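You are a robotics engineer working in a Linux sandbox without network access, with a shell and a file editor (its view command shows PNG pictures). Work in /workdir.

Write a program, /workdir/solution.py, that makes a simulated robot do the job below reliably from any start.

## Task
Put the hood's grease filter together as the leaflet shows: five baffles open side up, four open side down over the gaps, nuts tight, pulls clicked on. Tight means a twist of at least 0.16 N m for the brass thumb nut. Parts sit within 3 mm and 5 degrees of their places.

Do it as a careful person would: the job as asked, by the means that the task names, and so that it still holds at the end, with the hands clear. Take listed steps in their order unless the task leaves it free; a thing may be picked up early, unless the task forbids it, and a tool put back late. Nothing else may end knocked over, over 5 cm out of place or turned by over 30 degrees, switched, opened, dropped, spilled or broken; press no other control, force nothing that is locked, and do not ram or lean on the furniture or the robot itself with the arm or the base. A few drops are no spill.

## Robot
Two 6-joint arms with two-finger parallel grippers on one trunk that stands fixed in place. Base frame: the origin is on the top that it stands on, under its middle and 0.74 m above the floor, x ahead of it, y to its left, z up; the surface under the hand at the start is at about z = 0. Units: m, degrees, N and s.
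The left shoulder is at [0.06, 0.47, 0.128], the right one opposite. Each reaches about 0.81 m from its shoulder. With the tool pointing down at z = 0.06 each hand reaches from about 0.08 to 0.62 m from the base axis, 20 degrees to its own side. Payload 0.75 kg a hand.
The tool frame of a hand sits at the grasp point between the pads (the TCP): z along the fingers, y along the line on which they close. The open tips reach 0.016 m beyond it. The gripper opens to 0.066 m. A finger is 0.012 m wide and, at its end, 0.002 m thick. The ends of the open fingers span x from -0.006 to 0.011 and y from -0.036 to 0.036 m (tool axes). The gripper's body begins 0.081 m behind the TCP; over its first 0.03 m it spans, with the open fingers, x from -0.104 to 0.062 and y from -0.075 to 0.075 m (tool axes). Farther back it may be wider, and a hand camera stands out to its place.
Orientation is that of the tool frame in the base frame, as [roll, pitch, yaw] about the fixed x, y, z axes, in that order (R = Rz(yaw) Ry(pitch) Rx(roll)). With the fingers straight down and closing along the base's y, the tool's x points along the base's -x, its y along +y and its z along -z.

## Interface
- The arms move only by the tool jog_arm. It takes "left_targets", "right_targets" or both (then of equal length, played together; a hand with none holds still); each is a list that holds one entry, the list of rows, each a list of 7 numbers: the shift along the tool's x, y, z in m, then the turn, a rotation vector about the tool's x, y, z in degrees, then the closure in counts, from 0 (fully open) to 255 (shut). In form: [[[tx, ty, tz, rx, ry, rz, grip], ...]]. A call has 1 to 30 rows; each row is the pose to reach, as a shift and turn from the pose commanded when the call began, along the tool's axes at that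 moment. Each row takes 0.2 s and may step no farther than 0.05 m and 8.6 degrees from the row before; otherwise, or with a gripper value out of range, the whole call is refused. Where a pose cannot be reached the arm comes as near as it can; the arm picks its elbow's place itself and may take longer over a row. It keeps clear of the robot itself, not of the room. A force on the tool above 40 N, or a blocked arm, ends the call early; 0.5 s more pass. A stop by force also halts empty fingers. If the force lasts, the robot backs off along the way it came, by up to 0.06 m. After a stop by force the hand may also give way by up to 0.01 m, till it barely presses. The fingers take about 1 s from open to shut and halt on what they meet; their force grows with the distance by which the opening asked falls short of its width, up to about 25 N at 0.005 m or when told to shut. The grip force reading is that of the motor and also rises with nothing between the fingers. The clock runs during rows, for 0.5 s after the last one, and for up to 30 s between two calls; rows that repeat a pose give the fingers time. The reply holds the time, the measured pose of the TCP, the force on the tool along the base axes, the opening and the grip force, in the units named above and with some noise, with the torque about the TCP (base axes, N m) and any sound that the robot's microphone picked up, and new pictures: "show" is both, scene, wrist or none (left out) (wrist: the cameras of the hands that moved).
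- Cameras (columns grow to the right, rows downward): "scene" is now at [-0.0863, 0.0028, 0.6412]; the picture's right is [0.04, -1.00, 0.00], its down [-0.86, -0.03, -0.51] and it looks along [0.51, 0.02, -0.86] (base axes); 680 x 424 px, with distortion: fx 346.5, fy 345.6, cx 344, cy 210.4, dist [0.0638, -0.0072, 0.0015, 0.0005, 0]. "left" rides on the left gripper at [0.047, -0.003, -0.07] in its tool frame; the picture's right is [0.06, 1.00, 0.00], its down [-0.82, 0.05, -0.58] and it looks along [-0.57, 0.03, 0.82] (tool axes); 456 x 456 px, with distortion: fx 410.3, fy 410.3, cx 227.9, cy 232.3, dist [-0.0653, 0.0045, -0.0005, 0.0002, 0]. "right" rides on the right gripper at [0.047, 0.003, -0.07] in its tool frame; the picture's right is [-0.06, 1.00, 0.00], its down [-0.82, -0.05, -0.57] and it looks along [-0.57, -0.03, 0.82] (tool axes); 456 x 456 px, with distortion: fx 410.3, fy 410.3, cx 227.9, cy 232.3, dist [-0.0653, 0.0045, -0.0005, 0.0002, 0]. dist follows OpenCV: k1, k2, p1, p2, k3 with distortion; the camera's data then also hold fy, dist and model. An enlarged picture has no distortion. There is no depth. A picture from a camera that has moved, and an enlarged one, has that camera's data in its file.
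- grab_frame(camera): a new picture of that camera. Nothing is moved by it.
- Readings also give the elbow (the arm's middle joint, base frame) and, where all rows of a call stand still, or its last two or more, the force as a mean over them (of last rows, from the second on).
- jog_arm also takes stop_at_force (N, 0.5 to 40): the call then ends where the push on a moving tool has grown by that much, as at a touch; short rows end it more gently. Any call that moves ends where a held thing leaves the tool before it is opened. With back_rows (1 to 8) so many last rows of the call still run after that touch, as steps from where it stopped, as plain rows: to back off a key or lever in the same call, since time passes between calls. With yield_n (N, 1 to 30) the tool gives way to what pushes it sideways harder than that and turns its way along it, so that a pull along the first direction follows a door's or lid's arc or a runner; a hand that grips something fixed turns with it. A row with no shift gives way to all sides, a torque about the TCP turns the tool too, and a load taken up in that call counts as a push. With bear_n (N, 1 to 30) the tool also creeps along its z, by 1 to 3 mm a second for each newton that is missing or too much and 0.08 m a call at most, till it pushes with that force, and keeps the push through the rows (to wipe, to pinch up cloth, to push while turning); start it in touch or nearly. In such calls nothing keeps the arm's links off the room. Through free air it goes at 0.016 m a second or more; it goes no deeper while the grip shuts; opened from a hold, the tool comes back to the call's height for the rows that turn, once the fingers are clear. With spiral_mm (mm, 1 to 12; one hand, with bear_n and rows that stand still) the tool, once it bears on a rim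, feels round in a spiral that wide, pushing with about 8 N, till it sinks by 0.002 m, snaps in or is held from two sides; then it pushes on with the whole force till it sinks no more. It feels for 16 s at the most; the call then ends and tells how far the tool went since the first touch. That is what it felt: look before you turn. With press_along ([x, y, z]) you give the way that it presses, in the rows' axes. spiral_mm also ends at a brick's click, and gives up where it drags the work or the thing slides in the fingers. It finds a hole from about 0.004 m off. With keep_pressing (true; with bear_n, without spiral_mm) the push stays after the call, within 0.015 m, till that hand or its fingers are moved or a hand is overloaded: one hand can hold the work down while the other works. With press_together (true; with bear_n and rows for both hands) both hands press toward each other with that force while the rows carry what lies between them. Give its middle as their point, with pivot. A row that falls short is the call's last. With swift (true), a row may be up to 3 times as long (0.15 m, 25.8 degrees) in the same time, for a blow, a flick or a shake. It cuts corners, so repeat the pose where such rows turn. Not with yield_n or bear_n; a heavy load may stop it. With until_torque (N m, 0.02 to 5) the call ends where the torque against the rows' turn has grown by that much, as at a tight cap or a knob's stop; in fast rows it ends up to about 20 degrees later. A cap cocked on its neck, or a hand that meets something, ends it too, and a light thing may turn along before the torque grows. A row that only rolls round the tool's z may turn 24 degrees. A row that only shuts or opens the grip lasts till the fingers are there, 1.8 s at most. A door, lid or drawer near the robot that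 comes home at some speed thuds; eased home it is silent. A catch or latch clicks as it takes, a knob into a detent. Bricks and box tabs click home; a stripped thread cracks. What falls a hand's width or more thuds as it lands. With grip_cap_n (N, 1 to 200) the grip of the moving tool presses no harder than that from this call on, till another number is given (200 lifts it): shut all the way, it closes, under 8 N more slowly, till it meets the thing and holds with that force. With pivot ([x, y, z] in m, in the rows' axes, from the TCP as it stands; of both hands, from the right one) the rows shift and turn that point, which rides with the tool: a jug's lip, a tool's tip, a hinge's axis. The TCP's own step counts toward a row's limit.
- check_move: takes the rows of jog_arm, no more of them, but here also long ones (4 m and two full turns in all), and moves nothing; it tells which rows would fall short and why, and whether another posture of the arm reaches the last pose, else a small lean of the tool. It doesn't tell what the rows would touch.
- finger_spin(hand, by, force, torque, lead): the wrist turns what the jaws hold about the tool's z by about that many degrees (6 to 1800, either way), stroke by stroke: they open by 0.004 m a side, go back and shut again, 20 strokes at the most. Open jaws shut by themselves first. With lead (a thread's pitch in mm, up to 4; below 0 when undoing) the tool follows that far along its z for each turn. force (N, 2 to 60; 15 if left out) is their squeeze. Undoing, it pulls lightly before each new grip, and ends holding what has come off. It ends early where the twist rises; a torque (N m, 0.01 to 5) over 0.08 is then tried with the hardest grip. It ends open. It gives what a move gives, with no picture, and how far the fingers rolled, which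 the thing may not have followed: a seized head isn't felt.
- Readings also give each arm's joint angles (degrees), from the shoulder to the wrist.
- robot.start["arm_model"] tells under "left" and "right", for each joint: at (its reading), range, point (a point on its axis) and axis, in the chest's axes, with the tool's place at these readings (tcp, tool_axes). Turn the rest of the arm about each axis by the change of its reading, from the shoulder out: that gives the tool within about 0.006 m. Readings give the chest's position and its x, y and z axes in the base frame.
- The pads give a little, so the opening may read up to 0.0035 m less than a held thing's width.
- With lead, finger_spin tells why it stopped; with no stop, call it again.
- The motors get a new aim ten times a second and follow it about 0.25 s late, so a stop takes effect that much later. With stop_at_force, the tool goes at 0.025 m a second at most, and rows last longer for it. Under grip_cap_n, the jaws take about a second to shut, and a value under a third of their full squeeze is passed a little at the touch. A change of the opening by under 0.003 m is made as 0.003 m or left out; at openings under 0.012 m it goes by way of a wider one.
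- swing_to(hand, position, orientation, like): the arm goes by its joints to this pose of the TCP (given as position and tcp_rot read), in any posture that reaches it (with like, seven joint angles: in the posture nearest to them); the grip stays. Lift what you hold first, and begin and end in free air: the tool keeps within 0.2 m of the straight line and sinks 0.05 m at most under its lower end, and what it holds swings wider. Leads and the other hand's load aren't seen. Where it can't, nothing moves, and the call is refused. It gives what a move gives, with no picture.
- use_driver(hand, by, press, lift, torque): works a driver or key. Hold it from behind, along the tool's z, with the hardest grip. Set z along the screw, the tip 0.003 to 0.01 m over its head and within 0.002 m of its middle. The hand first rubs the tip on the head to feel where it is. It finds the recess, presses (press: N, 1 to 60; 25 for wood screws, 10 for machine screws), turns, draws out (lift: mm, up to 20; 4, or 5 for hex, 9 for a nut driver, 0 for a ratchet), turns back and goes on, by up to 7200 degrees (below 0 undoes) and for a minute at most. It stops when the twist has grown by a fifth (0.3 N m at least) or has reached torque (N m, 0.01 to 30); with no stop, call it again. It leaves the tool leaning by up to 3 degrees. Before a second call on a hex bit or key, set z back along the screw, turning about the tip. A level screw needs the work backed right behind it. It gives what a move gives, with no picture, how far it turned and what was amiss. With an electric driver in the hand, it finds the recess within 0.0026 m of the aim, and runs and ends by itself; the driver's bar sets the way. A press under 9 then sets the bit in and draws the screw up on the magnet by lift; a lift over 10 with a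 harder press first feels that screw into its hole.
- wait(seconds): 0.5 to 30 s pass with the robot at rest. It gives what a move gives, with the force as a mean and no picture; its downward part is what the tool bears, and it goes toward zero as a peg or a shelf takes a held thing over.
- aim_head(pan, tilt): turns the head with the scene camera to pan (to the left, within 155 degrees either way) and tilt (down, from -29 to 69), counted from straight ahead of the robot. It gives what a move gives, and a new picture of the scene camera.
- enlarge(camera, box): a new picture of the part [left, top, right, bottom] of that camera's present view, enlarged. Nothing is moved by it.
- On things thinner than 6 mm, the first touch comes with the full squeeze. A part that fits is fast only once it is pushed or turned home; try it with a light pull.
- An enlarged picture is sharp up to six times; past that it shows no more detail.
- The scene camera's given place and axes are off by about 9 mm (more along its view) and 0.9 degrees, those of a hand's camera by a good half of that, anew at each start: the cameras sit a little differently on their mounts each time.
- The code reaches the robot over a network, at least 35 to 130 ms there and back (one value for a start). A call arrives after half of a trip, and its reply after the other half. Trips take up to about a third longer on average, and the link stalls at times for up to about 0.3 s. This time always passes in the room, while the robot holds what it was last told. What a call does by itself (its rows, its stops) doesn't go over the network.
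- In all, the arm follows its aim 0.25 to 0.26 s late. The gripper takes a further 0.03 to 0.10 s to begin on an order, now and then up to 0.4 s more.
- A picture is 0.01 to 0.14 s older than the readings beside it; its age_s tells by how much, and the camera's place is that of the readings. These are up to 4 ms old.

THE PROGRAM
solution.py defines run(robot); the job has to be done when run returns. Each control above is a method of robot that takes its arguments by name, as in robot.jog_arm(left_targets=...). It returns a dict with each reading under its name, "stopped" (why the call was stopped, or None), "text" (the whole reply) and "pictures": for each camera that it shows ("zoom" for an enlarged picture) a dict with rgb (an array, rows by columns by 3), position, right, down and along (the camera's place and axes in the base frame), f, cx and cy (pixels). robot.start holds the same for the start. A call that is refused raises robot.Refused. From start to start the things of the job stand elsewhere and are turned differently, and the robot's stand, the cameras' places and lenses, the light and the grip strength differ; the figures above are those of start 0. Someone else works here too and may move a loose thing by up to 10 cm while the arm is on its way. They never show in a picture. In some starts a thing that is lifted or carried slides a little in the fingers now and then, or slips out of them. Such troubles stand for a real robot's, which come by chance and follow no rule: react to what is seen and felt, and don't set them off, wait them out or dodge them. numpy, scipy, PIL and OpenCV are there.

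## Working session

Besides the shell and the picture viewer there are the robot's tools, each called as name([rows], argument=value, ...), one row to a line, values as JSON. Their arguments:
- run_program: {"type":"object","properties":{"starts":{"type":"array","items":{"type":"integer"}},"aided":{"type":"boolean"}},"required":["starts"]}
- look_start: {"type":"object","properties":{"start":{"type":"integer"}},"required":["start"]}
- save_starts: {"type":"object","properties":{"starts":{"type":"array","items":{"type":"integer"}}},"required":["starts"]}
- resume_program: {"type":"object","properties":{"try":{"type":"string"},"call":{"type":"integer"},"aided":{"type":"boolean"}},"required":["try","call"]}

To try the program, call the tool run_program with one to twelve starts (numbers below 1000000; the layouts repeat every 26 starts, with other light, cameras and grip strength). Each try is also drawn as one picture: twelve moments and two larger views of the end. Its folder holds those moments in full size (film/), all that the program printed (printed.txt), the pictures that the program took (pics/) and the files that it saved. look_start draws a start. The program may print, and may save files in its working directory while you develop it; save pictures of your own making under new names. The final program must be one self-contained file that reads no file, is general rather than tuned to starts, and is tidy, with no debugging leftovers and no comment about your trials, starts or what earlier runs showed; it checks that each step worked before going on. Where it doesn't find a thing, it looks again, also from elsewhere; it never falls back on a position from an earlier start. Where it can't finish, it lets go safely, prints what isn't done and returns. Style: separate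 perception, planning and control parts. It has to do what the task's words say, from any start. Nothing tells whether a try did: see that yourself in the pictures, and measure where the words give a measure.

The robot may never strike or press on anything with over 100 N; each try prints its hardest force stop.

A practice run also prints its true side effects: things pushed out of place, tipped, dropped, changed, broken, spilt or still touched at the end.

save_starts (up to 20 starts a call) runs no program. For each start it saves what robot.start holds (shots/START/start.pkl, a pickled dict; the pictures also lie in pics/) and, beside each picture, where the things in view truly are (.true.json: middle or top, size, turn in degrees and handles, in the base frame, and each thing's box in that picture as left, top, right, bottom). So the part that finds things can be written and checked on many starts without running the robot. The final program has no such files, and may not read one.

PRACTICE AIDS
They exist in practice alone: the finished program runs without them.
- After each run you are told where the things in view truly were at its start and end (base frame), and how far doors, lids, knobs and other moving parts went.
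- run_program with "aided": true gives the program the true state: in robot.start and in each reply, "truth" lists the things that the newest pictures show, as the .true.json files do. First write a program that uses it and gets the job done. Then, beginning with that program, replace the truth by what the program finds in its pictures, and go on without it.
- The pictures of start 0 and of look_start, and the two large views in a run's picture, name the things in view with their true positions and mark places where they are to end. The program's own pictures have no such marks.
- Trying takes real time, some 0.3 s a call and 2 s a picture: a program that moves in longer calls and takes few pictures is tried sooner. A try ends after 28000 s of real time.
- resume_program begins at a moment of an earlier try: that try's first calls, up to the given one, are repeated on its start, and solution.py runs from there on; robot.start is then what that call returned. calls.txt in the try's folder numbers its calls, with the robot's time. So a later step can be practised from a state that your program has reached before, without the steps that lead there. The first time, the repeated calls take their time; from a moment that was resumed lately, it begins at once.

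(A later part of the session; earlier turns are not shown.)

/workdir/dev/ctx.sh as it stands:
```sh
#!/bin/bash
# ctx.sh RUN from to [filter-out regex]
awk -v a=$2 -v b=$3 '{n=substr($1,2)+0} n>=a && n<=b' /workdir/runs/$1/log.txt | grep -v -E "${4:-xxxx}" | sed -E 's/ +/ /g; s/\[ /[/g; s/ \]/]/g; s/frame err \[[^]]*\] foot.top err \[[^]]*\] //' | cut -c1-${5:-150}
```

```bash
cd /workdir; dev/ctx.sh 025_start36 158 198 "frame 0|dq|misfit" 130 | head -52
```

```text
[159 197s] ok w baffle 0.77 ext 90 u 1.2 [0.6 0.2 -0.2 -0. -0.2 0.1] of 0.77/34 0.79/37 (#0)
[159 197s] ok H baffle 0.78 ext 50 u 0.1 [-0. 0. -0. -0. -0. 0.] of 0.78/20 0.90/21 (#0)
[159 197s] TRUTH baffle err [1. -1. -0.] true rel [-1. 1. 11.] yaw -89.0 -89.0 tilt 0
[159 197s] CK real 431 cpu 49 open [4, 4, 2, 4, 2]
[159 197s] PICK lower baffle [0. -48.] left (331 277 16.0 yaw -0.2 tilt 0.0) grip [4. 0. 12. 0. -0. 0.] 0.8s
[161 201s] try baffle (331 277 16.0 yaw -0.2 tilt 0.0)
[161 201s] ok w baffle 0.92 ext 88 u 0.4 [0.5 0.1 0.3 -0. -0.1 -0.] of 0.92/48 0.94/22 (#0)
[162 203s] slid l 57 [1.8 0.5 0.9 0. -0.2 -0.2] [2. -1. 2.]
[163 203s] ok w baffle 0.83 ext 94 u 1.0 [0.8 -0.3 -0. -0. -0.1 0.1] of 0.83/41 0.83/43 (#0)
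[164 205s] slid l 29 [-0.7 -1. 1.2 0.2 0.1 0.3] [2. -1. 2.]
[165 206s] open l 0 -> 31.0 [1. 0. 4.] [-0.4 -1.2 0.6 0.1 -0. 0.3]
[166 208s] slid l 103 [-1.7 0.8 -2.3 0.5 0.4 0.3] [-0. -1. -5.]
[167 208s] ok w baffle 0.79 ext 86 u 1.1 [0.8 0. -0.4 -0.2 -0.4 -0.1] of 0.79/35 0.83/39 (#0)
[167 208s] TRUTH baffle err [2.9 0.2 -0.9] true rel [-1. 206. 90.] yaw -90.0 -89.0 tilt 1
[167 208s] CK real 456 cpu 51 open [4, 4, 2, 4, 2]
[167 208s] MOVE seat left (329 24 11.0 yaw 0.5 tilt 0.1) held [2.6 -0.1 13.5 0.2 0.5 0.1] 0.3s
[169 211s] ok w baffle 0.84 ext 87 u 0.5 [0.3 -0. 0. -0.1 0.1 -0.] of 0.84/40 0.85/41 (#0)
[169 211s] TRUTH baffle err [3.7 -0.2 -1.6] true rel [-4. -49. 91.] yaw -90.0 -89.0 tilt 1
[170 214s] slid l 54 [-0.3 -1.3 0.2 -0.2 0.2 -0.] [0. -1. 2.]
[172 214s] ok w baffle 0.82 ext 87 u 0.3 [0.1 -0. -0. -0.1 0. 0.] of 0.82/38 0.83/39 (#0)
[172 214s] ok H baffle 0.86 ext 70 u 1.3 [-4. 0.3 2.1 0.2 -0.1 -0.3] of 0.81/25 0.86/32 (#1)
[172 214s] TRUTH baffle err [-1.4 -0.6 0.1] true rel [-3. -49. 42.] yaw -89.0 -89.0 tilt 1
[173 216s] slid l 52 [-0.7 -0.6 0.6 0.1 0.1 -0.] [-2. 3. 0.]
[174 216s] ok w baffle 0.84 ext 87 u 1.4 [4.8 -0.2 -2.1 0.1 0.3 0.4] of 0.79/31 0.84/39 (#1)
[174 216s] TRUTH baffle err [3.9 -1.1 -1.2] true rel [0. -48. 40.] yaw -89.0 -89.0 tilt 1
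[175 217s] slid l 50 [0.4 0.6 -2.9 0.3 0.2 0.2] [6. -9. -1.]
[176 217s] ok w baffle 0.85 ext 88 u 0.2 [0.1 -0. 0. 0. 0. 0.] of 0.85/41 0.84/40 (#0)
[176 217s] TRUTH baffle err [3.8 -1.2 -1.] true rel [-3. -46. 38.] yaw -89.0 -89.0 tilt 1
[177 219s] slid l 53 [0.4 1. -0.4 0.1 -0.1 -0.] [6. -10. -2.]
[178 219s] ok w baffle 0.84 ext 87 u 0.1 [0. -0. 0. 0. 0. 0.] of 0.84/40 0.81/38 (#0)
[178 219s] TRUTH baffle err [3.7 -1. -1.3] true rel [-3. -46. 41.] yaw -90.0 -89.0 tilt 0
[179 221s] slid l 44 [0.7 0.2 4.1 -0.4 -0.4 -0.1] [0. -1. 3.]
[180 221s] ok w baffle 0.84 ext 90 u 0.4 [-0.7 -0. 0.1 -0. 1.7 -0.] of 0.70/28 0.84/41 (#1)
[180 221s] TRUTH baffle err [2.5 -1.1 -0.7] true rel [-2. -47. 32.] yaw -90.0 -89.0 tilt 2
[181 225s] slid l 42 [-0. -0.7 2.3 -0.8 -0.4 0.4] [5. -9. 1.]
[182 225s] ok w baffle 0.81 ext 88 u 0.6 [0.2 -0. -0.1 -0. 2.8 0.1] of 0.50/10 0.81/37 (#1)
[182 225s] TRUTH baffle err [2.9 -1.1 -1.7] true rel [-2. -48. 31.] yaw -89.0 -89.0 tilt 3
[183 227s] slid l 70 [-2.3 1. -1.6 0.1 0.2 -0.] [0. 0. -5.]
[184 227s] ok w baffle 0.84 ext 88 u 0.4 [0.3 0. -0. 0. 0.1 -0.] of 0.84/40 0.82/39 (#0)
[184 227s] TRUTH baffle err [3.7 -0.7 -1.6] true rel [-5. -46. 58.] yaw -90.0 -89.0 tilt 3
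[185 229s] slid l 55 [-0.2 -1.1 1.4 -0.4 -0.1 0.2] [2. -4. 0.]
[187 229s] ok w baffle 0.83 ext 88 u 0.2 [0.1 0. -0. 0. 0. -0.] of 0.83/39 0.83/40 (#0)
[187 229s] ok H baffle 0.79 ext 68 u 1.6 [-5.5 0.3 1.8 0.1 0.3 -0.5] of 0.61/14 0.79/26 (#1)
[187 229s] TRUTH baffle err [-2.1 -1.1 0.7] true rel [-3. -48. 42.] yaw -89.0 -89.0 tilt 0
[188 231s] slid l 51 [-1.8 0.1 -0.1 0. 0.2 -0.2] [-4. 7. -1.]
[189 231s] ok w baffle 0.81 ext 87 u 1.4 [5.5 -0.1 -2. -0. -0.4 0.4] of 0.73/28 0.81/36 (#1)
[189 231s] TRUTH baffle err [3.8 -1.1 -0.9] true rel [0. -47. 39.] yaw -89.0 -89.0 tilt 0
[190 233s] slid l 52 [0.2 1.7 -1.7 0.2 0.1 0.1] [4. -6. -2.]
[191 233s] ok w baffle 0.81 ext 88 u 0.2 [0. -0. -0. -0.1 -0. 0.] of 0.81/38 0.81/38 (#0)
[191 233s] TRUTH baffle err [3.4 -1.3 -0.6] true rel [-3. -45. 39.] yaw -90.0 -89.0 tilt 0
[192 235s] slid l 56 [0.1 -0.6 2.3 -0.1 -0. 0.1] [-3. 7. -2.]
[193 235s] ok w baffle 0.83 ext 88 u 0.2 [0.1 -0. 0. 0. 0. 0.] of 0.83/40 0.82/39 (#0)
```

```bash
cd /workdir; wc -l src/*.py dev/*.py; cat src/a_geometry.py src/b_models.py
```

```text
   219 src/a_geometry.py
   205 src/b_models.py
   170 src/c_fit.py
   165 src/d_belief.py
   168 src/e_eyes.py
   207 src/f_finder.py
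   284 src/g_planner.py
   128 src/h_arm.py
   326 src/i_skills.py
   166 src/j_job.py
    51 dev/armfit.py
    22 dev/armfit2.py
    35 dev/cad.py
    20 dev/cad2.py
    35 dev/cad3.py
    45 dev/cad4.py
    10 dev/edit.py
    44 dev/exp9.py
    14 dev/fing.py
    15 dev/fing2.py
    46 dev/fing3.py
    43 dev/fing4.py
     9 dev/fr.py
   126 dev/helpers.py
    47 dev/lib0.py
     6 dev/load.py
    13 dev/meas0.py
    10 dev/mm.py
    15 dev/mont.py
    15 dev/pm.py
    43 dev/reg.py
    13 dev/summ.py
     9 dev/t1.py
    26 dev/t2.py
    24 dev/t3.py
    16 dev/t4.py
    22 dev/t5.py
    29 dev/t6.py
    26 dev/x.py
  2867 total
"""Assembles the cooker hood's grease filter with two arms.

The file has five parts: geometry, part models, perception, control and planning.
Lengths are in metres, angles in radians unless a name says otherwise, and a pose is a 4 x 4 matrix.
"""
import copy
import functools
import itertools
import math

import cv2
import numpy as np
from scipy.optimize import linear_sum_assignment
from scipy.spatial import ConvexHull
from scipy.spatial.transform import Rotation

MM = 0.001
DEG = math.pi / 180
X, Y, Z = np.eye(3)
SIDES = ("left", "right")


# ======================================================================================
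# Geometry
# ======================================================================================

def rot(vector):
    """Rotation matrix of a rotation vector."""
    return cv2.Rodrigues(np.asarray(vector, float))[0]


def rotvec(matrix):
    return Rotation.from_matrix(matrix[:3, :3]).as_rotvec()


def pose(position=(0, 0, 0), rotation=None):
    result = np.eye(4)
    result[:3, 3] = position
    if rotation is not None:
        result[:3, :3] = rotation[:3, :3]
    return result


def shift(x=0.0, y=0.0, z=0.0):
    return pose((x, y, z))


def turn(axis, angle):
    return pose(rotation=rot(np.asarray(axis) * angle))


def flat(x, y, z, yaw):
    return pose((x, y, z), rot(Z * yaw))


def inv(t):
    return pose(-t[:3, :3].T @ t[:3, 3], t[:3, :3].T)


def nudge(six):
    """The small pose given by a shift and a rotation vector."""
    return pose(six[:3], rot(six[3:6]))


def offset(t):
    """Shift and rotation vector of a pose."""
    return np.r_[t[:3, 3], rotvec(t)]


def moved(t, six):
    """The pose shifted and turned about its own origin, along the world's axes."""
    return pose(t[:3, 3] + six[:3], rot(six[3:6]) @ t[:3, :3])


def gap(start, end):
    """What `moved` needs to get from one pose to the other."""
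    return np.r_[end[:3, 3] - start[:3, 3], rotvec(end[:3, :3] @ start[:3, :3].T)]


def between(start, end, share):
    return moved(start, gap(start, end) * share)


def about(point, t):
    """The same motion, with its turn made about a point."""
    return pose(point) @ t @ pose(-np.asarray(point))


def carry(t, points):
    """Points moved by a pose, or by each of a stack of poses."""
    return np.asarray(points, float) @ np.swapaxes(t[..., :3, :3], -1, -2) + t[..., None, :3, 3]


def norm(vector):
    return float(np.linalg.norm(vector))


def unit(vector):
    return np.asarray(vector, float) / norm(vector)


def wrap(angle, period=2 * math.pi):
    return (angle + period / 2) % period - period / 2


def heading(t):
    """Direction of a pose's x axis, seen from above."""
    return math.atan2(t[1, 0], t[0, 0])


def spread(shift_mm, turn_deg):
    """Six standard deviations; each argument is one number or three."""
    return np.r_[np.ones(3) * shift_mm * MM, np.ones(3) * turn_deg * DEG]


def box(x, y, z):
    return np.array(list(itertools.product(x, y, z)), float)


def lathe(profile, x=0.0, y=0.0, sides=24):
    """Corners of an upright round body with the given (radius, height) rings."""
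    angles = np.arange(sides) * 2 * math.pi / sides
    return np.array([[x + r * math.cos(a), y + r * math.sin(a), z] for r, z in profile for a in angles])


class Shape:
    """A union of convex solids (given by their corners, in mm), with points sampled along its edges."""

    def __init__(self, solids, holes=(), step=2.0):
        hulls = [ConvexHull(np.asarray(corners) * MM) for corners in solids]
        faces = [np.unique(hull.equations.round(7), axis=0) for hull in hulls]
        self.solids = [(planes, hull.points[hull.vertices]) for planes, hull in zip(faces, hulls)]
        self.corners = np.vstack([corners for _, corners in self.solids])
        self.triangles = np.vstack([hull.points[hull.simplices] for hull in hulls])
        self.planes = np.vstack(faces)
        self.first_plane = np.cumsum([0] + [len(f) for f in faces[:-1]])
        edges = [edge for hull in hulls for edge in self._hull_edges(hull, step * MM)]
        edges += [self._hole_edge(*hole) for hole in holes]
        points, tangents, side_a, side_b, kind = (np.concatenate(column) for column in zip(*edges))
        edge = np.concatenate([np.full(len(e[0]), i) for i, e in enumerate(edges)])
        keep = (kind == self.RIM) | self._on_outline(points, tangents, kind)
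        self.points, self.tangents, self.kind, self.edge = points[keep], tangents[keep], kind[keep], edge[keep]
        self.side_a, self.side_b = side_a[keep], side_b[keep]

    CREASE, ROUND, RIM = 0, 1, 2

    def _hull_edges(self, hull, step):
        for i, (triangle, neighbours) in enumerate(zip(hull.simplices, hull.neighbors)):
            for k, j in enumerate(neighbours):
                a, b = hull.equations[i, :3], hull.equations[j, :3]
                if j < i or a @ b > 0.9999:
                    continue
                start, end = hull.points[np.delete(triangle, k)]
                count = max(1, round(norm(end - start) / step))
                points = start + np.outer((np.arange(count) + 0.5) / count, end - start)
                kind = self.ROUND if a @ b > math.cos(32 * DEG) else self.CREASE
                yield (points, *(np.tile(v, (count, 1)) for v in (unit(end - start), a, b)), np.full(count, kind))

    def _hole_edge(self, x, y, z, radius, facing):
        angles = np.arange(16) * math.pi / 8
        tangents = np.c_[-np.sin(angles), np.cos(angles), np.zeros(16)]
        normals = np.tile(Z * facing, (16, 1))
        return lathe([(radius, z)], x, y, 16) * MM, tangents, normals, normals, np.full(16, self.RIM)

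    def _on_outline(self, points, tangents, kind):
        """False where an edge of one solid is buried in the union or lies in one of its faces."""
        u = np.cross(tangents, unit([0.31, 0.57, 0.76]))
        u /= np.linalg.norm(u, axis=1, keepdims=True)
        v = np.cross(tangents, u)
        angles = np.arange(12) * math.pi / 6 + 0.05
        filled = sum((self.distance(points + 0.1 * MM * (u * math.cos(a) + v * math.sin(a))) < 0).astype(int)
                     for a in angles)
        return np.where(kind == self.ROUND, filled <= 6, (filled != 6) & (filled < 12))

    def joined(self, pieces):
        """The edges and faces of this shape together with those of other (shape, pose) pieces."""
        whole = copy.copy(self)
        for shape, place in pieces:
            rotation, normals = place[:3, :3].T, shape.planes[:, :3] @ place[:3, :3].T
            added = dict(points=carry(place, shape.points), tangents=shape.tangents @ rotation,
                         side_a=shape.side_a @ rotation, side_b=shape.side_b @ rotation,
                         kind=shape.kind, edge=shape.edge + whole.edge.max() + 1,
                         planes=np.c_[normals, shape.planes[:, 3] - normals @ place[:3, 3]],
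                         first_plane=shape.first_plane + len(whole.planes))
            for name, values in added.items():
                setattr(whole, name, np.concatenate([getattr(whole, name), values]))
        return whole

    @functools.cache
    def skin(self, step):
        """The corners, and points all over the surface about a step apart."""
        points = []
        for a, b, c in self.triangles:
            shares = np.linspace(0, 1, math.ceil(2 * max(norm(b - a), norm(c - a), norm(c - b)) / step) + 1)
            u, v = (grid.reshape(-1, 1) for grid in np.meshgrid(shares, shares))
            points.append(a + u * (b - a) + u * v * (c - b))
        points = np.vstack(points)
        return np.vstack([self.corners, points[np.unique(points // step, axis=0, return_index=True)[1]]])

    def distance(self, points):
        """A lower bound of the distance from the surface; negative inside."""
        heights = points @ self.planes[:, :3].T + self.planes[:, 3]
        return np.maximum.reduceat(heights, self.first_plane, axis=1).min(axis=1)

    def hides(self, eye, points, margin=-0.12 * MM):
        """Whether the shape, grown by the margin, lies between the eye and each point."""
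        at_eye = self.planes[:, :3] @ eye + self.planes[:, 3] - margin
        slope = (points - eye) @ self.planes[:, :3].T
        slope[np.abs(slope) < 1e-12] = 1e-12
        crossing = -at_eye / slope
        enter = np.maximum.reduceat(np.where(slope < 0, crossing, 0.0), self.first_plane, axis=1)
        leave = np.minimum.reduceat(np.where(slope > 0, crossing, 1.0), self.first_plane, axis=1)
        return (np.maximum(enter, 0.0) < np.minimum(leave, 1.0)).any(axis=1)

    def facing(self, eye):
        """Indices of the edge points that can show to an eye, before hiding is considered."""
        towards = eye - self.points
        a, b = (towards * self.side_a).sum(axis=1) > 0, (towards * self.side_b).sum(axis=1) > 0
        return np.flatnonzero(np.where(self.kind == self.ROUND, a != b, a | b))
# ======================================================================================
# Models of the parts and of the robot
# ======================================================================================

def frame_solids():
    """The frame, with its origin on the table under its middle and x along the baffles."""
    for s in (1, -1):
        yield box((s * 106.7, s * 136), (-144, 144), (0, 28))
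        yield box((-106.7, 106.7), (s * 126.2, s * 144), (0, 28))
        yield box((s * 89, s * 106.7), (-126.2, 126.2), (0, 4))
        yield lathe([(3, 28), (3, 38)], 0, s * 135, 16)
        for y in (-100, 100):
            yield lathe([(3, 28), (3, 49)], s * 121, y, 16)
        for k in range(-4, 5):
            y, foot = 24 * k, 21.7 if k % 2 else 4
            yield np.vstack([box((s * 99, s * 106.7), (y - 2.75, y + 2.75), (foot, 25)),
                             box((s * 100.5, s * 106.7), (y - 1.2, y + 1.2), (28.1,))])
            if k % 2:
                yield box((s * 91, s * 106.7), (y - 5.8, y + 5.8), (4, foot))


def baffle_solids():
    """A baffle with its open side up: two walls and a web with a notch in each end."""
    yield box((-97.3, 97.3), (-3.3, 3.3), (-7, -6.5))
    for s in (1, -1):
        yield box((-105, 105), (s * 15.5, s * 16), (-7, 7))
        yield box((-105, 105), (s * 3.3, s * 15.5), (-7, -6.5))


FRAME = Shape(frame_solids())
BAFFLE = Shape(baffle_solids())
BAR = Shape([box((-144, 144), (-18, 18), (-3, 3))],
            holes=[(x, 0, 3 * face, 3.35, face) for x in (-100, 100) for face in (1, -1)])
NUT = Shape([lathe([(12.9, -3.2), (12.9, 5.5), (11.9, 6.5)]), lathe([(8, -6.5), (8, -3.2)])],
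            holes=[(0, 0, 6.5, 3.3, 1), (0, 0, -6.5, 3.3, -1)])
PULL = Shape([lathe([(12.3, 1), (12.3, 9.5), (10, 12.3), (7, 13.6), (3, 14)]), lathe([(5.7, -3), (5.7, 1)]),
              lathe([(7.8, -14), (7.8, -8), (5.7, -3)])])
LEAFLET = Shape([[(x, y, z) for y in (-210, 210) for x, z in ((0, 0), (102, 279), (104, 0))]], step=6)
BACKDROP = Shape([[(x, y, z) for y in (-222, 222) for x, z in ((-10, 0), (95, 290), (170, 290), (170, 0))],
                  box((165, 400), (-900, 900), (0, 900))], step=300)
MAT = Shape([box((-152, 152), (-149, 149), (0, 9))], step=4)
BAR_RESTS = Shape([box((x - 7, x + 7), (-23, 23), (-12, -3)) for x in (-60, 60)], step=50)

GRIPPER = Shape([box((-32, 32), (-75, 75), (-115, -81)), box((-126, -32), (-25, 25), (-150, -81)),
                 box((32, 62), (-15, 15), (-110, -58)), box((-35, 35), (-35, 35), (-235, -115))], step=12)
LINK = Shape([box((-32, 32), (-28, 28), (0, 300))], step=30)
ARM_BASE = Shape([lathe([(115, 0), (115, 22)], sides=12), lathe([(75, 0), (75, 170)], sides=12),
                  box((-205, 0), (-70, 70), (0, 70))], step=100)
HEAD_POLE = Shape([lathe([(55, 0), (55, 700)], sides=12)], step=300)
FINGER_TIP = 16 * MM
FINGER_MIDDLE = 4 * MM
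PINCH = np.array([FINGER_MIDDLE, 0, FINGER_TIP - 4 * MM])
FULL_OPENING = 66 * MM


@functools.cache
def fingers(opening_mm):
    sections = ((16, (-1.3, 9.2), (0, 1.5)), (-50, (-25.5, 25), (6.8, 25)), (-81, (-25.5, 28), (10, 34)))
    return Shape([[(x, s * (opening_mm / 2 + y), z) for z, xs, ys in sections for x in xs for y in ys]
                  for s in (1, -1)], step=8)


@functools.cache
def finger_faces(opening_mm):
    """The outlines of the fingers' inner faces, which the hand's own camera sees."""
    corners = ((-1.3, -0.1, 16), (9.2, -0.1, 16), (20.3, 7, -50), (-25.5, 6.7, -50))
    return Shape([[(x, s * (opening_mm / 2 + y), z) for x, y, z in corners] for s in (1, -1)])


@functools.cache
def hand_probes(opening_mm):
    """Points all over the fingers and the gripper; those near the fingertips lie closer together."""
    fine = fingers(opening_mm).skin(4 * MM)
    return np.vstack([fine[fine[:, 2] > -28 * MM], fingers(opening_mm).skin(20 * MM), GRIPPER.skin(25 * MM)])


class Kind:
    """A sort of thing: its shape, the turns that leave it unchanged, how it can lie, and how it can be held.

    A grip is the tool's pose in the part's axes; the fingers close along the part's y, over `width`.
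    `ends` are the points by which a misfit is measured, and `outlines` the rectangles that it shows from above.
    """

    def __init__(self, name, count, shape, symmetries, rests, ends, outlines=(), width=0.0, mass=0.0, grips=()):
        self.name, self.count, self.shape, self.width, self.mass = name, count, shape, width * MM, mass
        self.symmetries, self.rests, self.grips = np.array(symmetries), rests, np.array(grips)
        self.ends, self.outlines = np.array(ends) * MM, np.array(outlines) * MM
        self.is_round = not outlines

    def resting(self, rest, x, y, level, yaw=0.0):
        """The pose in which it lies in this way on a level surface."""
        return flat(x, y, level - carry(rest, self.shape.corners)[:, 2].min(), yaw) @ rest


def grip_at(x, z, depth, approach_deg):
    """The grip whose fingertips reach `depth` beyond a point of the part (mm), coming from that far off its z."""
    return (shift(x * MM, 0, z * MM) @ turn(Y, math.pi + approach_deg * DEG)
            @ shift(-FINGER_MIDDLE, 0, depth * MM - FINGER_TIP))


def both_ends(x):
    return [(-x, 0, 0), (x, 0, 0)]


UPRIGHT, INVERTED = np.eye(4), turn(X, math.pi)
SPINS = [turn(Z, k * 15 * DEG) for k in range(24)]
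HALF_TURNS = SPINS[::12]
LEANS, ALL_ROUND = range(-30, 31, 10), np.arange(-180, 180, 7.5)

FRAMES = Kind("frame", 1, FRAME, [UPRIGHT], [UPRIGHT], both_ends(121), [(272, 288), (213.4, 252.4)], width=36.5,
              grips=[flat(-117.7 * MM, 0, 0, yaw * DEG) @ grip_at(0, 23, 4, lean) for yaw in (90, -90) for lean in LEANS])
MATS = Kind("mat", 2, MAT, HALF_TURNS, [UPRIGHT], both_ends(150), [(304, 298)])
LEAFLETS = Kind("leaflet", 1, LEAFLET, [UPRIGHT], [UPRIGHT], both_ends(50), [(104, 420)])
BAFFLES = Kind("baffle", 9, BAFFLE, HALF_TURNS, [UPRIGHT, INVERTED], both_ends(105), [(210, 32)], width=32, mass=0.05,
               grips=[grip_at(x, 0, 4, side + lean) for side in (0, 180) for x in range(-75, 76, 15) for lean in LEANS])
BARS = Kind("clamp bar", 2, BAR, HALF_TURNS + [s @ INVERTED for s in HALF_TURNS], [UPRIGHT], both_ends(100),
            [(288, 36)], width=36, mass=0.15, grips=[grip_at(x, 0, 2.5, lean) for x in range(-45, 46, 15) for lean in LEANS])
NUTS = Kind("thumb nut", 4, NUT, SPINS, [UPRIGHT, INVERTED] + [s @ turn(Y, 55 * DEG) for s in SPINS[::3]],
            [(0, 0, -6.5)], width=25, mass=0.03, grips=[grip_at(0, 0.5, 3, approach) for approach in ALL_ROUND])
PULLS = Kind("pull", 2, PULL, SPINS, [UPRIGHT, INVERTED] + [s @ turn(Y, 90 * DEG) for s in SPINS[::3]],
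             [(0, 0, -14)], width=24, mass=0.01, grips=[grip_at(0, 5, 5, approach) for approach in ALL_ROUND])
KINDS = (FRAMES, LEAFLETS, BARS, MATS, BAFFLES, NUTS, PULLS)


class Seat:
    """A part's place in the frame.

    Merely laid on, the part rests `proud` above it. From `entry` above that, it may meet the frame on its way down.
    If it stays more than `caught` too high, it has come to rest on something else.
    """

    def __init__(self, name, kind, place_mm, rotation, entry_mm, caught_mm, proud_mm=0.0):
        self.name, self.kind = name, kind
        self.entry, self.caught, self.proud = entry_mm * MM, caught_mm * MM, proud_mm * MM
        self.place = pose(np.array(place_mm) * MM, rotation)
        self.thing, self.done = None, False

    def above(self, height):
        """The part's pose in the frame's axes, this far above where it rests when laid on."""
        return shift(z=self.proud + height) @ self.place


def leaflet_steps():
    """The seats of each step of the leaflet, in its order."""
    return [[Seat("lower baffle", BAFFLES, (0, y, 11), UPRIGHT, 24, 9) for y in range(-96, 97, 48)],
            [Seat("upper baffle", BAFFLES, (0, y, 17), INVERTED, 19, 3.5) for y in range(-72, 73, 48)],
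            [Seat("clamp bar", BARS, (x, 0, 31), turn(Z, 90 * DEG), 21, 3) for x in (-121, 121)],
            [Seat("thumb nut", NUTS, (x, y, 40.5), UPRIGHT, 8.5, 4, 6.5) for x in (-121, 121) for y in (-100, 100)],
            [Seat("pull", PULLS, (0, y, 42), UPRIGHT, 9, 4, 1) for y in (-135, 135)]]


class Linkage:
    """An arm's geometry. Its joints are waist, shoulder, elbow, forearm roll, wrist pitch and wrist roll."""

    UPPER_ARM, FOREARM, HAND = 0.3059, 0.3, 0.2
    WAIST_INWARD, WAIST_OUTWARD, STRAIGHTEST = 75.5 * DEG, 63.5 * DEG, 16 * DEG

    def __init__(self, shoulder):
        self.shoulder = np.asarray(shoulder, float)
        self.outward = math.copysign(1, shoulder[1])
        waist = sorted([self.outward * self.WAIST_OUTWARD, -self.outward * self.WAIST_INWARD])
        self.lowest = np.r_[waist[0], -88 * DEG, self.STRAIGHTEST, np.radians([-170, 14, -172])]
        self.highest = np.r_[waist[1], np.radians([78, 162, 170, 122, 172])]

    def links(self, joints):
        """Poses of the upper arm at the shoulder, the forearm at the elbow, and the tool."""
        waist, shoulder, elbow, twist, pitch, roll = joints
        upper = rot(Z * waist) @ rot(Y * shoulder)
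        fore = upper @ rot(Y * elbow)
        hand = fore @ rot(Z * twist) @ rot(Y * pitch) @ rot(Z * roll)
        middle = self.shoulder + self.UPPER_ARM * upper[:, 2]
        return (pose(self.shoulder, upper), pose(middle, fore),
                pose(middle + self.FOREARM * fore[:, 2] + self.HAND * hand[:, 2], hand))

    def tool(self, joints):
        return self.links(joints)[2]

    def solve(self, tool):
        """Joint angles, elbow up, for a tool pose or a stack of them; the elbow is straight if it is too far."""
        x, y, z = np.moveaxis(tool[..., :3, 3] - self.HAND * tool[..., :3, 2] - self.shoulder, -1, 0)
        a, b = self.UPPER_ARM, self.FOREARM
        waist = np.arctan2(y, x)
        elbow = np.arccos(np.clip((x * x + y * y + z * z - a * a - b * b) / (2 * a * b), -1, 1))
        shoulder = np.arctan2(np.hypot(x, y), z) - np.arctan2(b * np.sin(elbow), a + b * np.cos(elbow))
        outward = np.stack([np.cos(waist), np.sin(waist), 0 * waist], axis=-1)
        c, s = np.cos(shoulder + elbow)[..., None], np.sin(shoulder + elbow)[..., None]
        m = np.stack([c * outward - s * Z, np.cross(Z, outward), s * outward + c * Z], axis=-2) @ tool[..., :3, :3]
        return np.stack([waist, shoulder, elbow, np.arctan2(m[..., 1, 2], m[..., 0, 2]),
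                         np.arccos(np.clip(m[..., 2, 2], -1, 1)), np.arctan2(m[..., 2, 1], -m[..., 2, 0])], axis=-1)

    def leeway(self, joints):
        """How far each joint is from the nearer end of its range."""
        return np.minimum(joints - self.lowest, self.highest - joints)

    def weight_torques(self, joints, load):
        """What the arm's own weight and a load at the fingers (kg) ask of each joint, in N m."""
        upper, fore, tool = self.links(joints)
        elbow, tip = fore[:3, 3], tool[:3, 3]
        wrist = tip - self.HAND * tool[:3, 2]
        masses = [(0.8, (self.shoulder + elbow) / 2), (0.9, (elbow + wrist) / 2), (0.9, (wrist + tip) / 2), (load, tip)]
        pitch_axis = fore[:3, :3] @ rot(Z * joints[3]) @ Y
        axes = [(self.shoulder, upper[:3, 1], 0), (elbow, upper[:3, 1], 1), (wrist, fore[:3, 2], 2), (wrist, pitch_axis, 2)]
        torques = [sum(9.81 * mass * np.cross(Z, centre - point) @ axis for mass, centre in masses[first:])
                   for point, axis, first in axes]
        return np.r_[0.0, torques, 0.0]
```

```bash
cd /workdir; cat src/c_fit.py src/d_belief.py
```

```text
# ======================================================================================
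# Perception: fitting shapes to pictures
# ======================================================================================

def edge_field(log_picture):
    """Edge strength between 0 and 1 at each pixel, as a vector at twice the angle of the edge's normal."""
    smooth = cv2.GaussianBlur(log_picture, (0, 0), 0.9)
    gx, gy = (cv2.Sobel(smooth, cv2.CV_32F, dx, 1 - dx, scale=0.125) for dx in (1, 0))
    xx, yy, xy = (cv2.GaussianBlur((a * b).mean(axis=2), (0, 0), 0.9) for a, b in ((gx, gx), (gy, gy), (gx, gy)))
    floor = 4 * float(np.median(xx + yy)) + 0.012 ** 2
    return np.dstack([xx - yy, 2 * xy]) / (xx + yy + floor)[..., None]


class View:
    """One picture with its lens and the camera pose that the robot reports for it."""

    def __init__(self, picture):
        self.rgb = np.ascontiguousarray(picture["rgb"])
        self.size = np.array(self.rgb.shape[1::-1])
        self.focal = np.array([picture["f"], picture.get("fy", picture["f"])], float)
        self.centre = np.array([picture["cx"], picture["cy"]], float) - 0.5
        self.lens = np.array(picture.get("dist", np.zeros(5)), float)
        axes = np.c_[picture["right"], picture["down"], picture["along"]]
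        self.reported = pose(picture["position"], Rotation.from_matrix(axes).as_matrix())
        self.log = np.log(self.rgb.astype(np.float32) + 20.0)
        self._maps = {}

    def project(self, points):
        """Pixels of points given in the camera's axes."""
        xy = points[:, :2] / np.maximum(points[:, 2:], 1e-3)
        if self.lens.any():
            k1, k2, p1, p2, _ = self.lens
            x, y = np.clip(xy, -2.0, 2.0).T
            r2 = x * x + y * y
            radial = 1 + k1 * r2 + k2 * r2 * r2
            xy = np.c_[x * radial + 2 * p1 * x * y + p2 * (r2 + 2 * x * x),
                       y * radial + 2 * p2 * x * y + p1 * (r2 + 2 * y * y)]
        return xy * self.focal + self.centre

    def rays(self, pixels):
        """Directions, in the camera's axes, of the given pixels."""
        matrix = np.array([[self.focal[0], 0, self.centre[0]], [0, self.focal[1], self.centre[1]], [0, 0, 1]])
        xy = cv2.undistortPoints(np.asarray(pixels, float).reshape(-1, 1, 2), matrix, self.lens).reshape(-1, 2)
        return np.c_[xy, np.ones(len(xy))]

    def contains(self, pixels, border=3):
        return ((pixels >= border) & (pixels <= self.size - 1 - border)).all(axis=1)

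    def edge_map(self, blur):
        if 0 not in self._maps:
            self._maps[0] = edge_field(self.log)
        if blur not in self._maps:
            self._maps[blur] = cv2.GaussianBlur(self._maps[0], (0, 0), blur)
        return self._maps[blur]

    def edge_profiles(self, pixels, normals, reach):
        """Strength of steps and thin lines across each pixel, at half-pixel offsets along its normal."""
        across = np.arange(-reach - 3, reach + 3.1, 0.5)
        along = np.array([-2.0, -1.0, 0.0, 1.0, 2.0])
        grid = (pixels[:, None, None] + across[None, None, :, None] * normals[:, None, None]
                + along[None, :, None, None] * (normals[:, ::-1] * [-1, 1])[:, None, None])
        grid = grid.reshape(len(pixels), -1, 2).astype(np.float32)
        values = cv2.remap(self.log, grid, None, cv2.INTER_LINEAR, borderMode=cv2.BORDER_REPLICATE)
        values = values.reshape(len(pixels), len(along), -1, 3).mean(axis=1)
        s = np.arange(-3, 3.1, 0.5) / 0.9
        odd, even = s * np.exp(-s * s / 2), (1 - s * s) * np.exp(-s * s / 2)
        even -= even.mean()
        windows = np.lib.stride_tricks.sliding_window_view(values, len(s), axis=1)
        energy = (windows @ odd) ** 2 + 0.8 * (windows @ even) ** 2
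        return across[6:-6], np.sqrt(energy.mean(axis=2)) / odd.clip(0).sum()


class Fit:
    """Lays the edges of a shape on a picture.

    `place` gives the shape's pose in the camera's axes from six unknowns of zero mean and unit deviation, and
    `blockers` gives from them the (shape, pose, margin) of whatever may hide it. `support` is the share of the
    edges that were found, `extent` tells how much of the shape was in sight, and `merit` weighs both for
    comparing fits.
    """

    MOST_POINTS, BY_CHANCE = 500, 0.38

    def __init__(self, view, shape, place, blockers):
        self.view, self.shape, self.place, self.blockers = view, shape, place, blockers
        self.unknowns, self.information = np.zeros(6), np.zeros((6, 6))
        self.support = self.extent = 0.0
        if self._choose() and self._search() and self._choose():
            for reach in (5, 4, 3, 2, 2, 2):
                self._refine(reach)
        self.merit = (self.support - self.BY_CHANCE) * self.extent - 0.7 * float(self.unknowns @ self.unknowns)

    def _choose(self):
        """Picks the edge points that should be visible, and tells whether there are enough."""
        shape, view, in_camera = self.shape, self.view, self.place(self.unknowns)
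        eye = inv(in_camera)[:3, 3]
        index = shape.facing(eye)
        points = carry(in_camera, shape.points[index])
        pixels = view.project(points)
        ahead = view.project(points + MM * shape.tangents[index] @ in_camera[:3, :3].T) - pixels
        good = view.contains(pixels) & (points[:, 2] > 0.02)
        good &= np.linalg.norm(ahead, axis=1) > 0.3 * MM * view.focal[0] / np.maximum(points[:, 2], 0.02)
        cells = np.c_[pixels // 5, np.arctan2(ahead[:, 1], ahead[:, 0]) % math.pi // 0.8, shape.edge[index]][good]
        index = index[good][np.unique(cells, axis=0, return_index=True)[1]]
        index = np.random.default_rng(0).permutation(index)[:3 * self.MOST_POINTS]
        index = index[~shape.hides(eye, shape.points[index])]
        for other, placed, margin in self.blockers(self.unknowns):
            to_other = inv(placed)
            index = index[~other.hides(to_other[:3, 3], carry(to_other @ in_camera, shape.points[index]), margin)]
        self.chosen = index[:self.MOST_POINTS]
        edges = shape.edge[self.chosen]
        self.weight = np.bincount(edges, minlength=1)[edges] ** -0.4
        self.extent = float(self.weight.sum())
        return len(self.chosen) >= 6

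    def pixels(self, unknowns, ahead=0.0):
        points = self.shape.points[self.chosen] + ahead * self.shape.tangents[self.chosen]
        return self.view.project(carry(self.place(unknowns), points))

    def _linearise(self):
        """Pixels of the chosen points, their edge normals, and how the pixels move with the unknowns."""
        pixels = self.pixels(self.unknowns)
        along = self.pixels(self.unknowns, 0.1 * MM) - pixels
        normals = along[:, ::-1] * [-1, 1] / (np.linalg.norm(along, axis=1, keepdims=True) + 1e-12)
        slopes = np.stack([self.pixels(self.unknowns + step) - pixels for step in np.eye(6) * 0.01], axis=2) / 0.01
        return pixels, normals, slopes

    def _search(self, tries=1200):
        """Coarse to fine random search for the place where most edge points meet edges of their direction."""
        random = np.random.default_rng(1)
        pixels, normals, slopes = self._linearise()
        nx, ny = normals.T
        direction = (np.c_[nx * nx - ny * ny, 2 * nx * ny] * self.weight[:, None] / self.extent).astype(np.float32)
        slopes = slopes.reshape(-1, 6)
        gains, modes = np.linalg.eigh(2 * slopes.T @ slopes / len(slopes))
        gains = np.sqrt(gains.clip(1e-9))

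        def scores(steps, blur):
            grid = (pixels.ravel() + steps @ slopes.T).astype(np.float32).reshape(len(steps), -1, 2)
            found = cv2.remap(self.view.edge_map(blur), grid, None, cv2.INTER_LINEAR).reshape(len(steps), -1)
            return found @ direction.ravel() * max(1.0, blur / 2) - 0.004 * (steps ** 2).sum(axis=1)

        steps = np.vstack([np.zeros(6), random.normal(size=(2 * tries, 6))])
        for blur in [b for b in (14, 9, 6, 4, 4, 2.5, 2.5) if b < 0.45 * gains.max()] + [1.5, 1.5, 1.0]:
            best = steps[np.argsort(-scores(steps, blur))[:tries // 20]]
            parents = best[(len(best) * random.random(tries) ** 2).astype(int)]
            scale = np.minimum(0.6, blur / gains) * random.uniform(0.2, 1.1, (tries, 1))
            steps = np.vstack([best, parents + (random.normal(size=parents.shape) * scale) @ modes.T])
        self.unknowns = steps[np.argmax(scores(steps, 1.0))]
        return True

    def _refine(self, reach):
        """One robust least-squares step towards the nearest strong edges."""
        pixels, normals, slopes = self._linearise()
        offsets, strength = self.view.edge_profiles(pixels, normals, reach + 1)
        middle = strength[:, 1:-1]
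        peak = (middle >= strength[:, :-2]) & (middle > strength[:, 2:])
        merit = peak * middle / (middle + 0.08) * np.exp(-0.5 * (offsets[1:-1] / (0.7 * reach)) ** 2)
        row, best = np.arange(len(pixels)), merit.argmax(axis=1)
        before, at, after = (strength[row, best + k] for k in range(3))
        misses = offsets[best + 1] + 0.25 * ((before - after) / (before - 2 * at + after - 1e-9)).clip(-1, 1)
        weights = self.weight * peak[row, best] * at ** 2 / (at ** 2 + 0.045 ** 2) * self.view.contains(pixels, 1)
        self.found = weights * (np.abs(misses) < 1.6) / self.weight
        self.support = float(self.found @ self.weight / self.extent)
        rows, step = np.einsum("ni,nik->nk", normals, slopes), np.zeros(6)
        for _ in range(4):
            robust = weights / (1 + ((misses - rows @ step) / (0.45 * reach)) ** 2) / 1.3 ** 2
            self.information = rows.T @ (rows * robust[:, None])
            step = np.linalg.solve(self.information + np.eye(6), rows.T @ (robust * misses) - self.unknowns)
        self.unknowns = self.unknowns + step
# ======================================================================================
# Perception: what the robot believes about itself and the things
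# ======================================================================================

class Belief:
    """A Kalman filter over the small errors of every calibration and pose, kept in blocks of six."""

    def __init__(self):
        self.mean, self.covariance = np.zeros(0), np.zeros((0, 0))

    def add(self, deviations):
        block = np.arange(6) + len(self.mean)
        self.mean, self.covariance = np.pad(self.mean, (0, 6)), np.pad(self.covariance, (0, 6))
        self.loosen(block, deviations)
        return block

    def loosen(self, block, deviations, axes=np.eye(3)):
        """Adds doubt along and about the given axes."""
        modes = np.kron(np.eye(2), axes) * deviations
        self.covariance[np.ix_(block, block)] += modes @ modes.T

    def fade(self, block, keep, deviations):
        """Keeps a share of what is known of a block and replaces the rest by fresh uncertainty."""
        self.mean[block] *= keep
        self.covariance[block] *= keep
        self.covariance[:, block] *= keep
        self.loosen(block, deviations * math.sqrt(1 - keep ** 2))

    def modes(self, body, other):
        """The six independent changes of the state that make up the doubt about one body's pose in another's axes."""
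        index = np.union1d(body.unknowns, other.unknowns)
        back = inv(inv(other.pose()) @ body.pose())
        slopes = np.zeros((6, len(self.mean)))
        for i in index:
            state = self.mean.copy()
            state[i] += 1e-5
            slopes[:, i] = offset(back @ inv(other.pose(state)) @ body.pose(state)) * [1, 1, 1, 0.1, 0.1, 0.1] / 1e-5
        variances, directions = np.linalg.eigh(slopes @ self.covariance @ slopes.T)
        return self.covariance @ slopes.T @ directions / np.sqrt(variances.clip(1e-14))

    def fit(self, view, camera, body, shape, blockers):
        """Fits a body's shape to a picture, within the present doubt.

        `blockers` gives, for a state, the (shape, pose, margin) of whatever may hide the body.
        """
        modes = self.modes(body, camera)

        def place(unknowns):
            state = self.mean + modes @ unknowns
            return inv(camera.pose(state)) @ body.pose(state)

        def in_the_way(unknowns):
            state = self.mean + modes @ unknowns
            to_camera = inv(camera.pose(state))
            return [(other, to_camera @ placed, margin) for other, placed, margin in blockers(state)]

        fit = Fit(view, shape, place, in_the_way)
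        fit.modes = modes
        return fit

    def accept(self, fit):
        self.mean = self.mean + fit.modes @ fit.unknowns
        self.covariance -= fit.modes @ (np.eye(6) - np.linalg.inv(np.eye(6) + fit.information)) @ fit.modes.T


class Body:
    """Something whose pose, on a parent or in the room, is known up to one block of the belief."""

    def __init__(self, belief, parent, nominal, deviations):
        self.belief, self.parent, self.nominal = belief, parent, nominal
        self.block = belief.add(deviations)

    def put(self, parent, nominal, deviations):
        """Starts afresh from a pose in the parent's axes."""
        self.parent, self.nominal = parent, nominal
        self.belief.fade(self.block, 0.0, deviations)

    def loosen(self, deviations):
        """Adds doubt along and about its own axes."""
        self.belief.loosen(self.block, deviations)

    @property
    def unknowns(self):
        return np.r_[self.block, self.parent.unknowns] if self.parent else self.block

    def local(self, state=None):
        return self.nominal @ nudge((self.belief.mean if state is None else state)[self.block])

    def pose(self, state=None):
        return self.parent.pose(state) @ self.local(state) if self.parent else self.local(state)


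class Hand:
    """Where an arm's tool truly is, given what its motors read: the arm's base, its joints' zeros and its
    camera all sit a little off, and some slack changes with the posture."""

    SLACK = np.radians([0.07, 0.08, 0.08, 0.15, 0.15, 0.15])

    def __init__(self, belief, side, start):
        self.belief, self.side = belief, side
        shoulder = np.add(start["chest position"], start["arm_model"][side]["point"][1])
        self.linkage = Linkage(shoulder)
        self.base = Body(belief, None, pose(shoulder), spread(5, 0.4))
        self.zeros = belief.add(np.radians([1.5, 1.5, 1.5, 3.5, 2.5, 3.5]))
        self.slack = belief.add(self.SLACK)
        self.camera = Body(belief, self, np.eye(4), spread((3, 3, 6), 0.35))
        self.unknowns = np.r_[self.base.block, self.zeros, self.slack]
        self.mounts = []
        self.joints = None
        self.read(start)

    def read(self, reply):
        """Takes over the readings of a reply."""
        angles = Rotation.from_euler("xyz", reply[self.side + "_tcp_rot"], degrees=True)
        self.reading = pose(reply[self.side + "_position"], angles.as_matrix())
        self.opening = reply[self.side + "_gripper_width"]
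        self._move_to(self.linkage.solve(self.reading))

    def read_view(self, view):
        """Takes the posture from the pose that came with the hand's picture, which is finer than the reading."""
        self.mounts.append(offset(inv(self.reading) @ view.reported))
        self.camera.nominal = nudge(np.median(self.mounts, axis=0))
        self._move_to(self.linkage.solve(view.reported @ inv(self.camera.nominal)))

    def _move_to(self, joints):
        if self.joints is not None:
            self.belief.fade(self.slack, math.exp(-norm(joints - self.joints) / (40 * DEG)), self.SLACK)
        self.joints = joints

    def _stand(self, state):
        return self.base.pose(state) @ pose(-self.linkage.shoulder)

    def links(self, joints, state=None):
        """True poses of the upper arm, the forearm and the tool at these readings."""
        state = self.belief.mean if state is None else state
        stand = self._stand(state)
        return [stand @ link for link in self.linkage.links(joints + state[self.zeros] + state[self.slack])]

    def pose(self, state=None):
        return self.links(self.joints, state)[2]

    def solids(self, joints, state=None):
        """The (shape, pose) of the arm's pieces, with the fingers first."""
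        upper, fore, tool = self.links(joints, state)
        return [(fingers(round(self.opening / MM)), tool), (GRIPPER, tool), (LINK, fore), (LINK, upper)]

    def joints_for(self, target):
        """The readings at which the tool truly has this pose (or each of a stack), whether or not they are possible."""
        state = self.belief.mean
        joints = self.linkage.solve(inv(self._stand(state)) @ target)
        joints = np.where(joints[..., 2:3] == 0, joints, joints - state[self.zeros] - state[self.slack])
        return wrap(joints)

    def leeway(self, target):
        """How far each joint stays inside its range at this pose, or at each of a stack."""
        return self.linkage.leeway(self.joints_for(target))

    def leaned(self, target):
        """The pose, leaning about the fingertips towards the shoulder as far as is needed to reach it."""
        if self.joints_for(target)[2] > Linkage.STRAIGHTEST:
            return target
        axis = unit(np.cross(-target[:3, 2], self.linkage.shoulder - target[:3, 3]))
        tips = carry(target, [PINCH])[0]
        poses = np.array([about(tips, turn(axis, angle)) @ target for angle in np.arange(0, 50, 0.25) * DEG])
        return poses[np.argmax(self.joints_for(poses)[:, 2] > Linkage.STRAIGHTEST)]
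```

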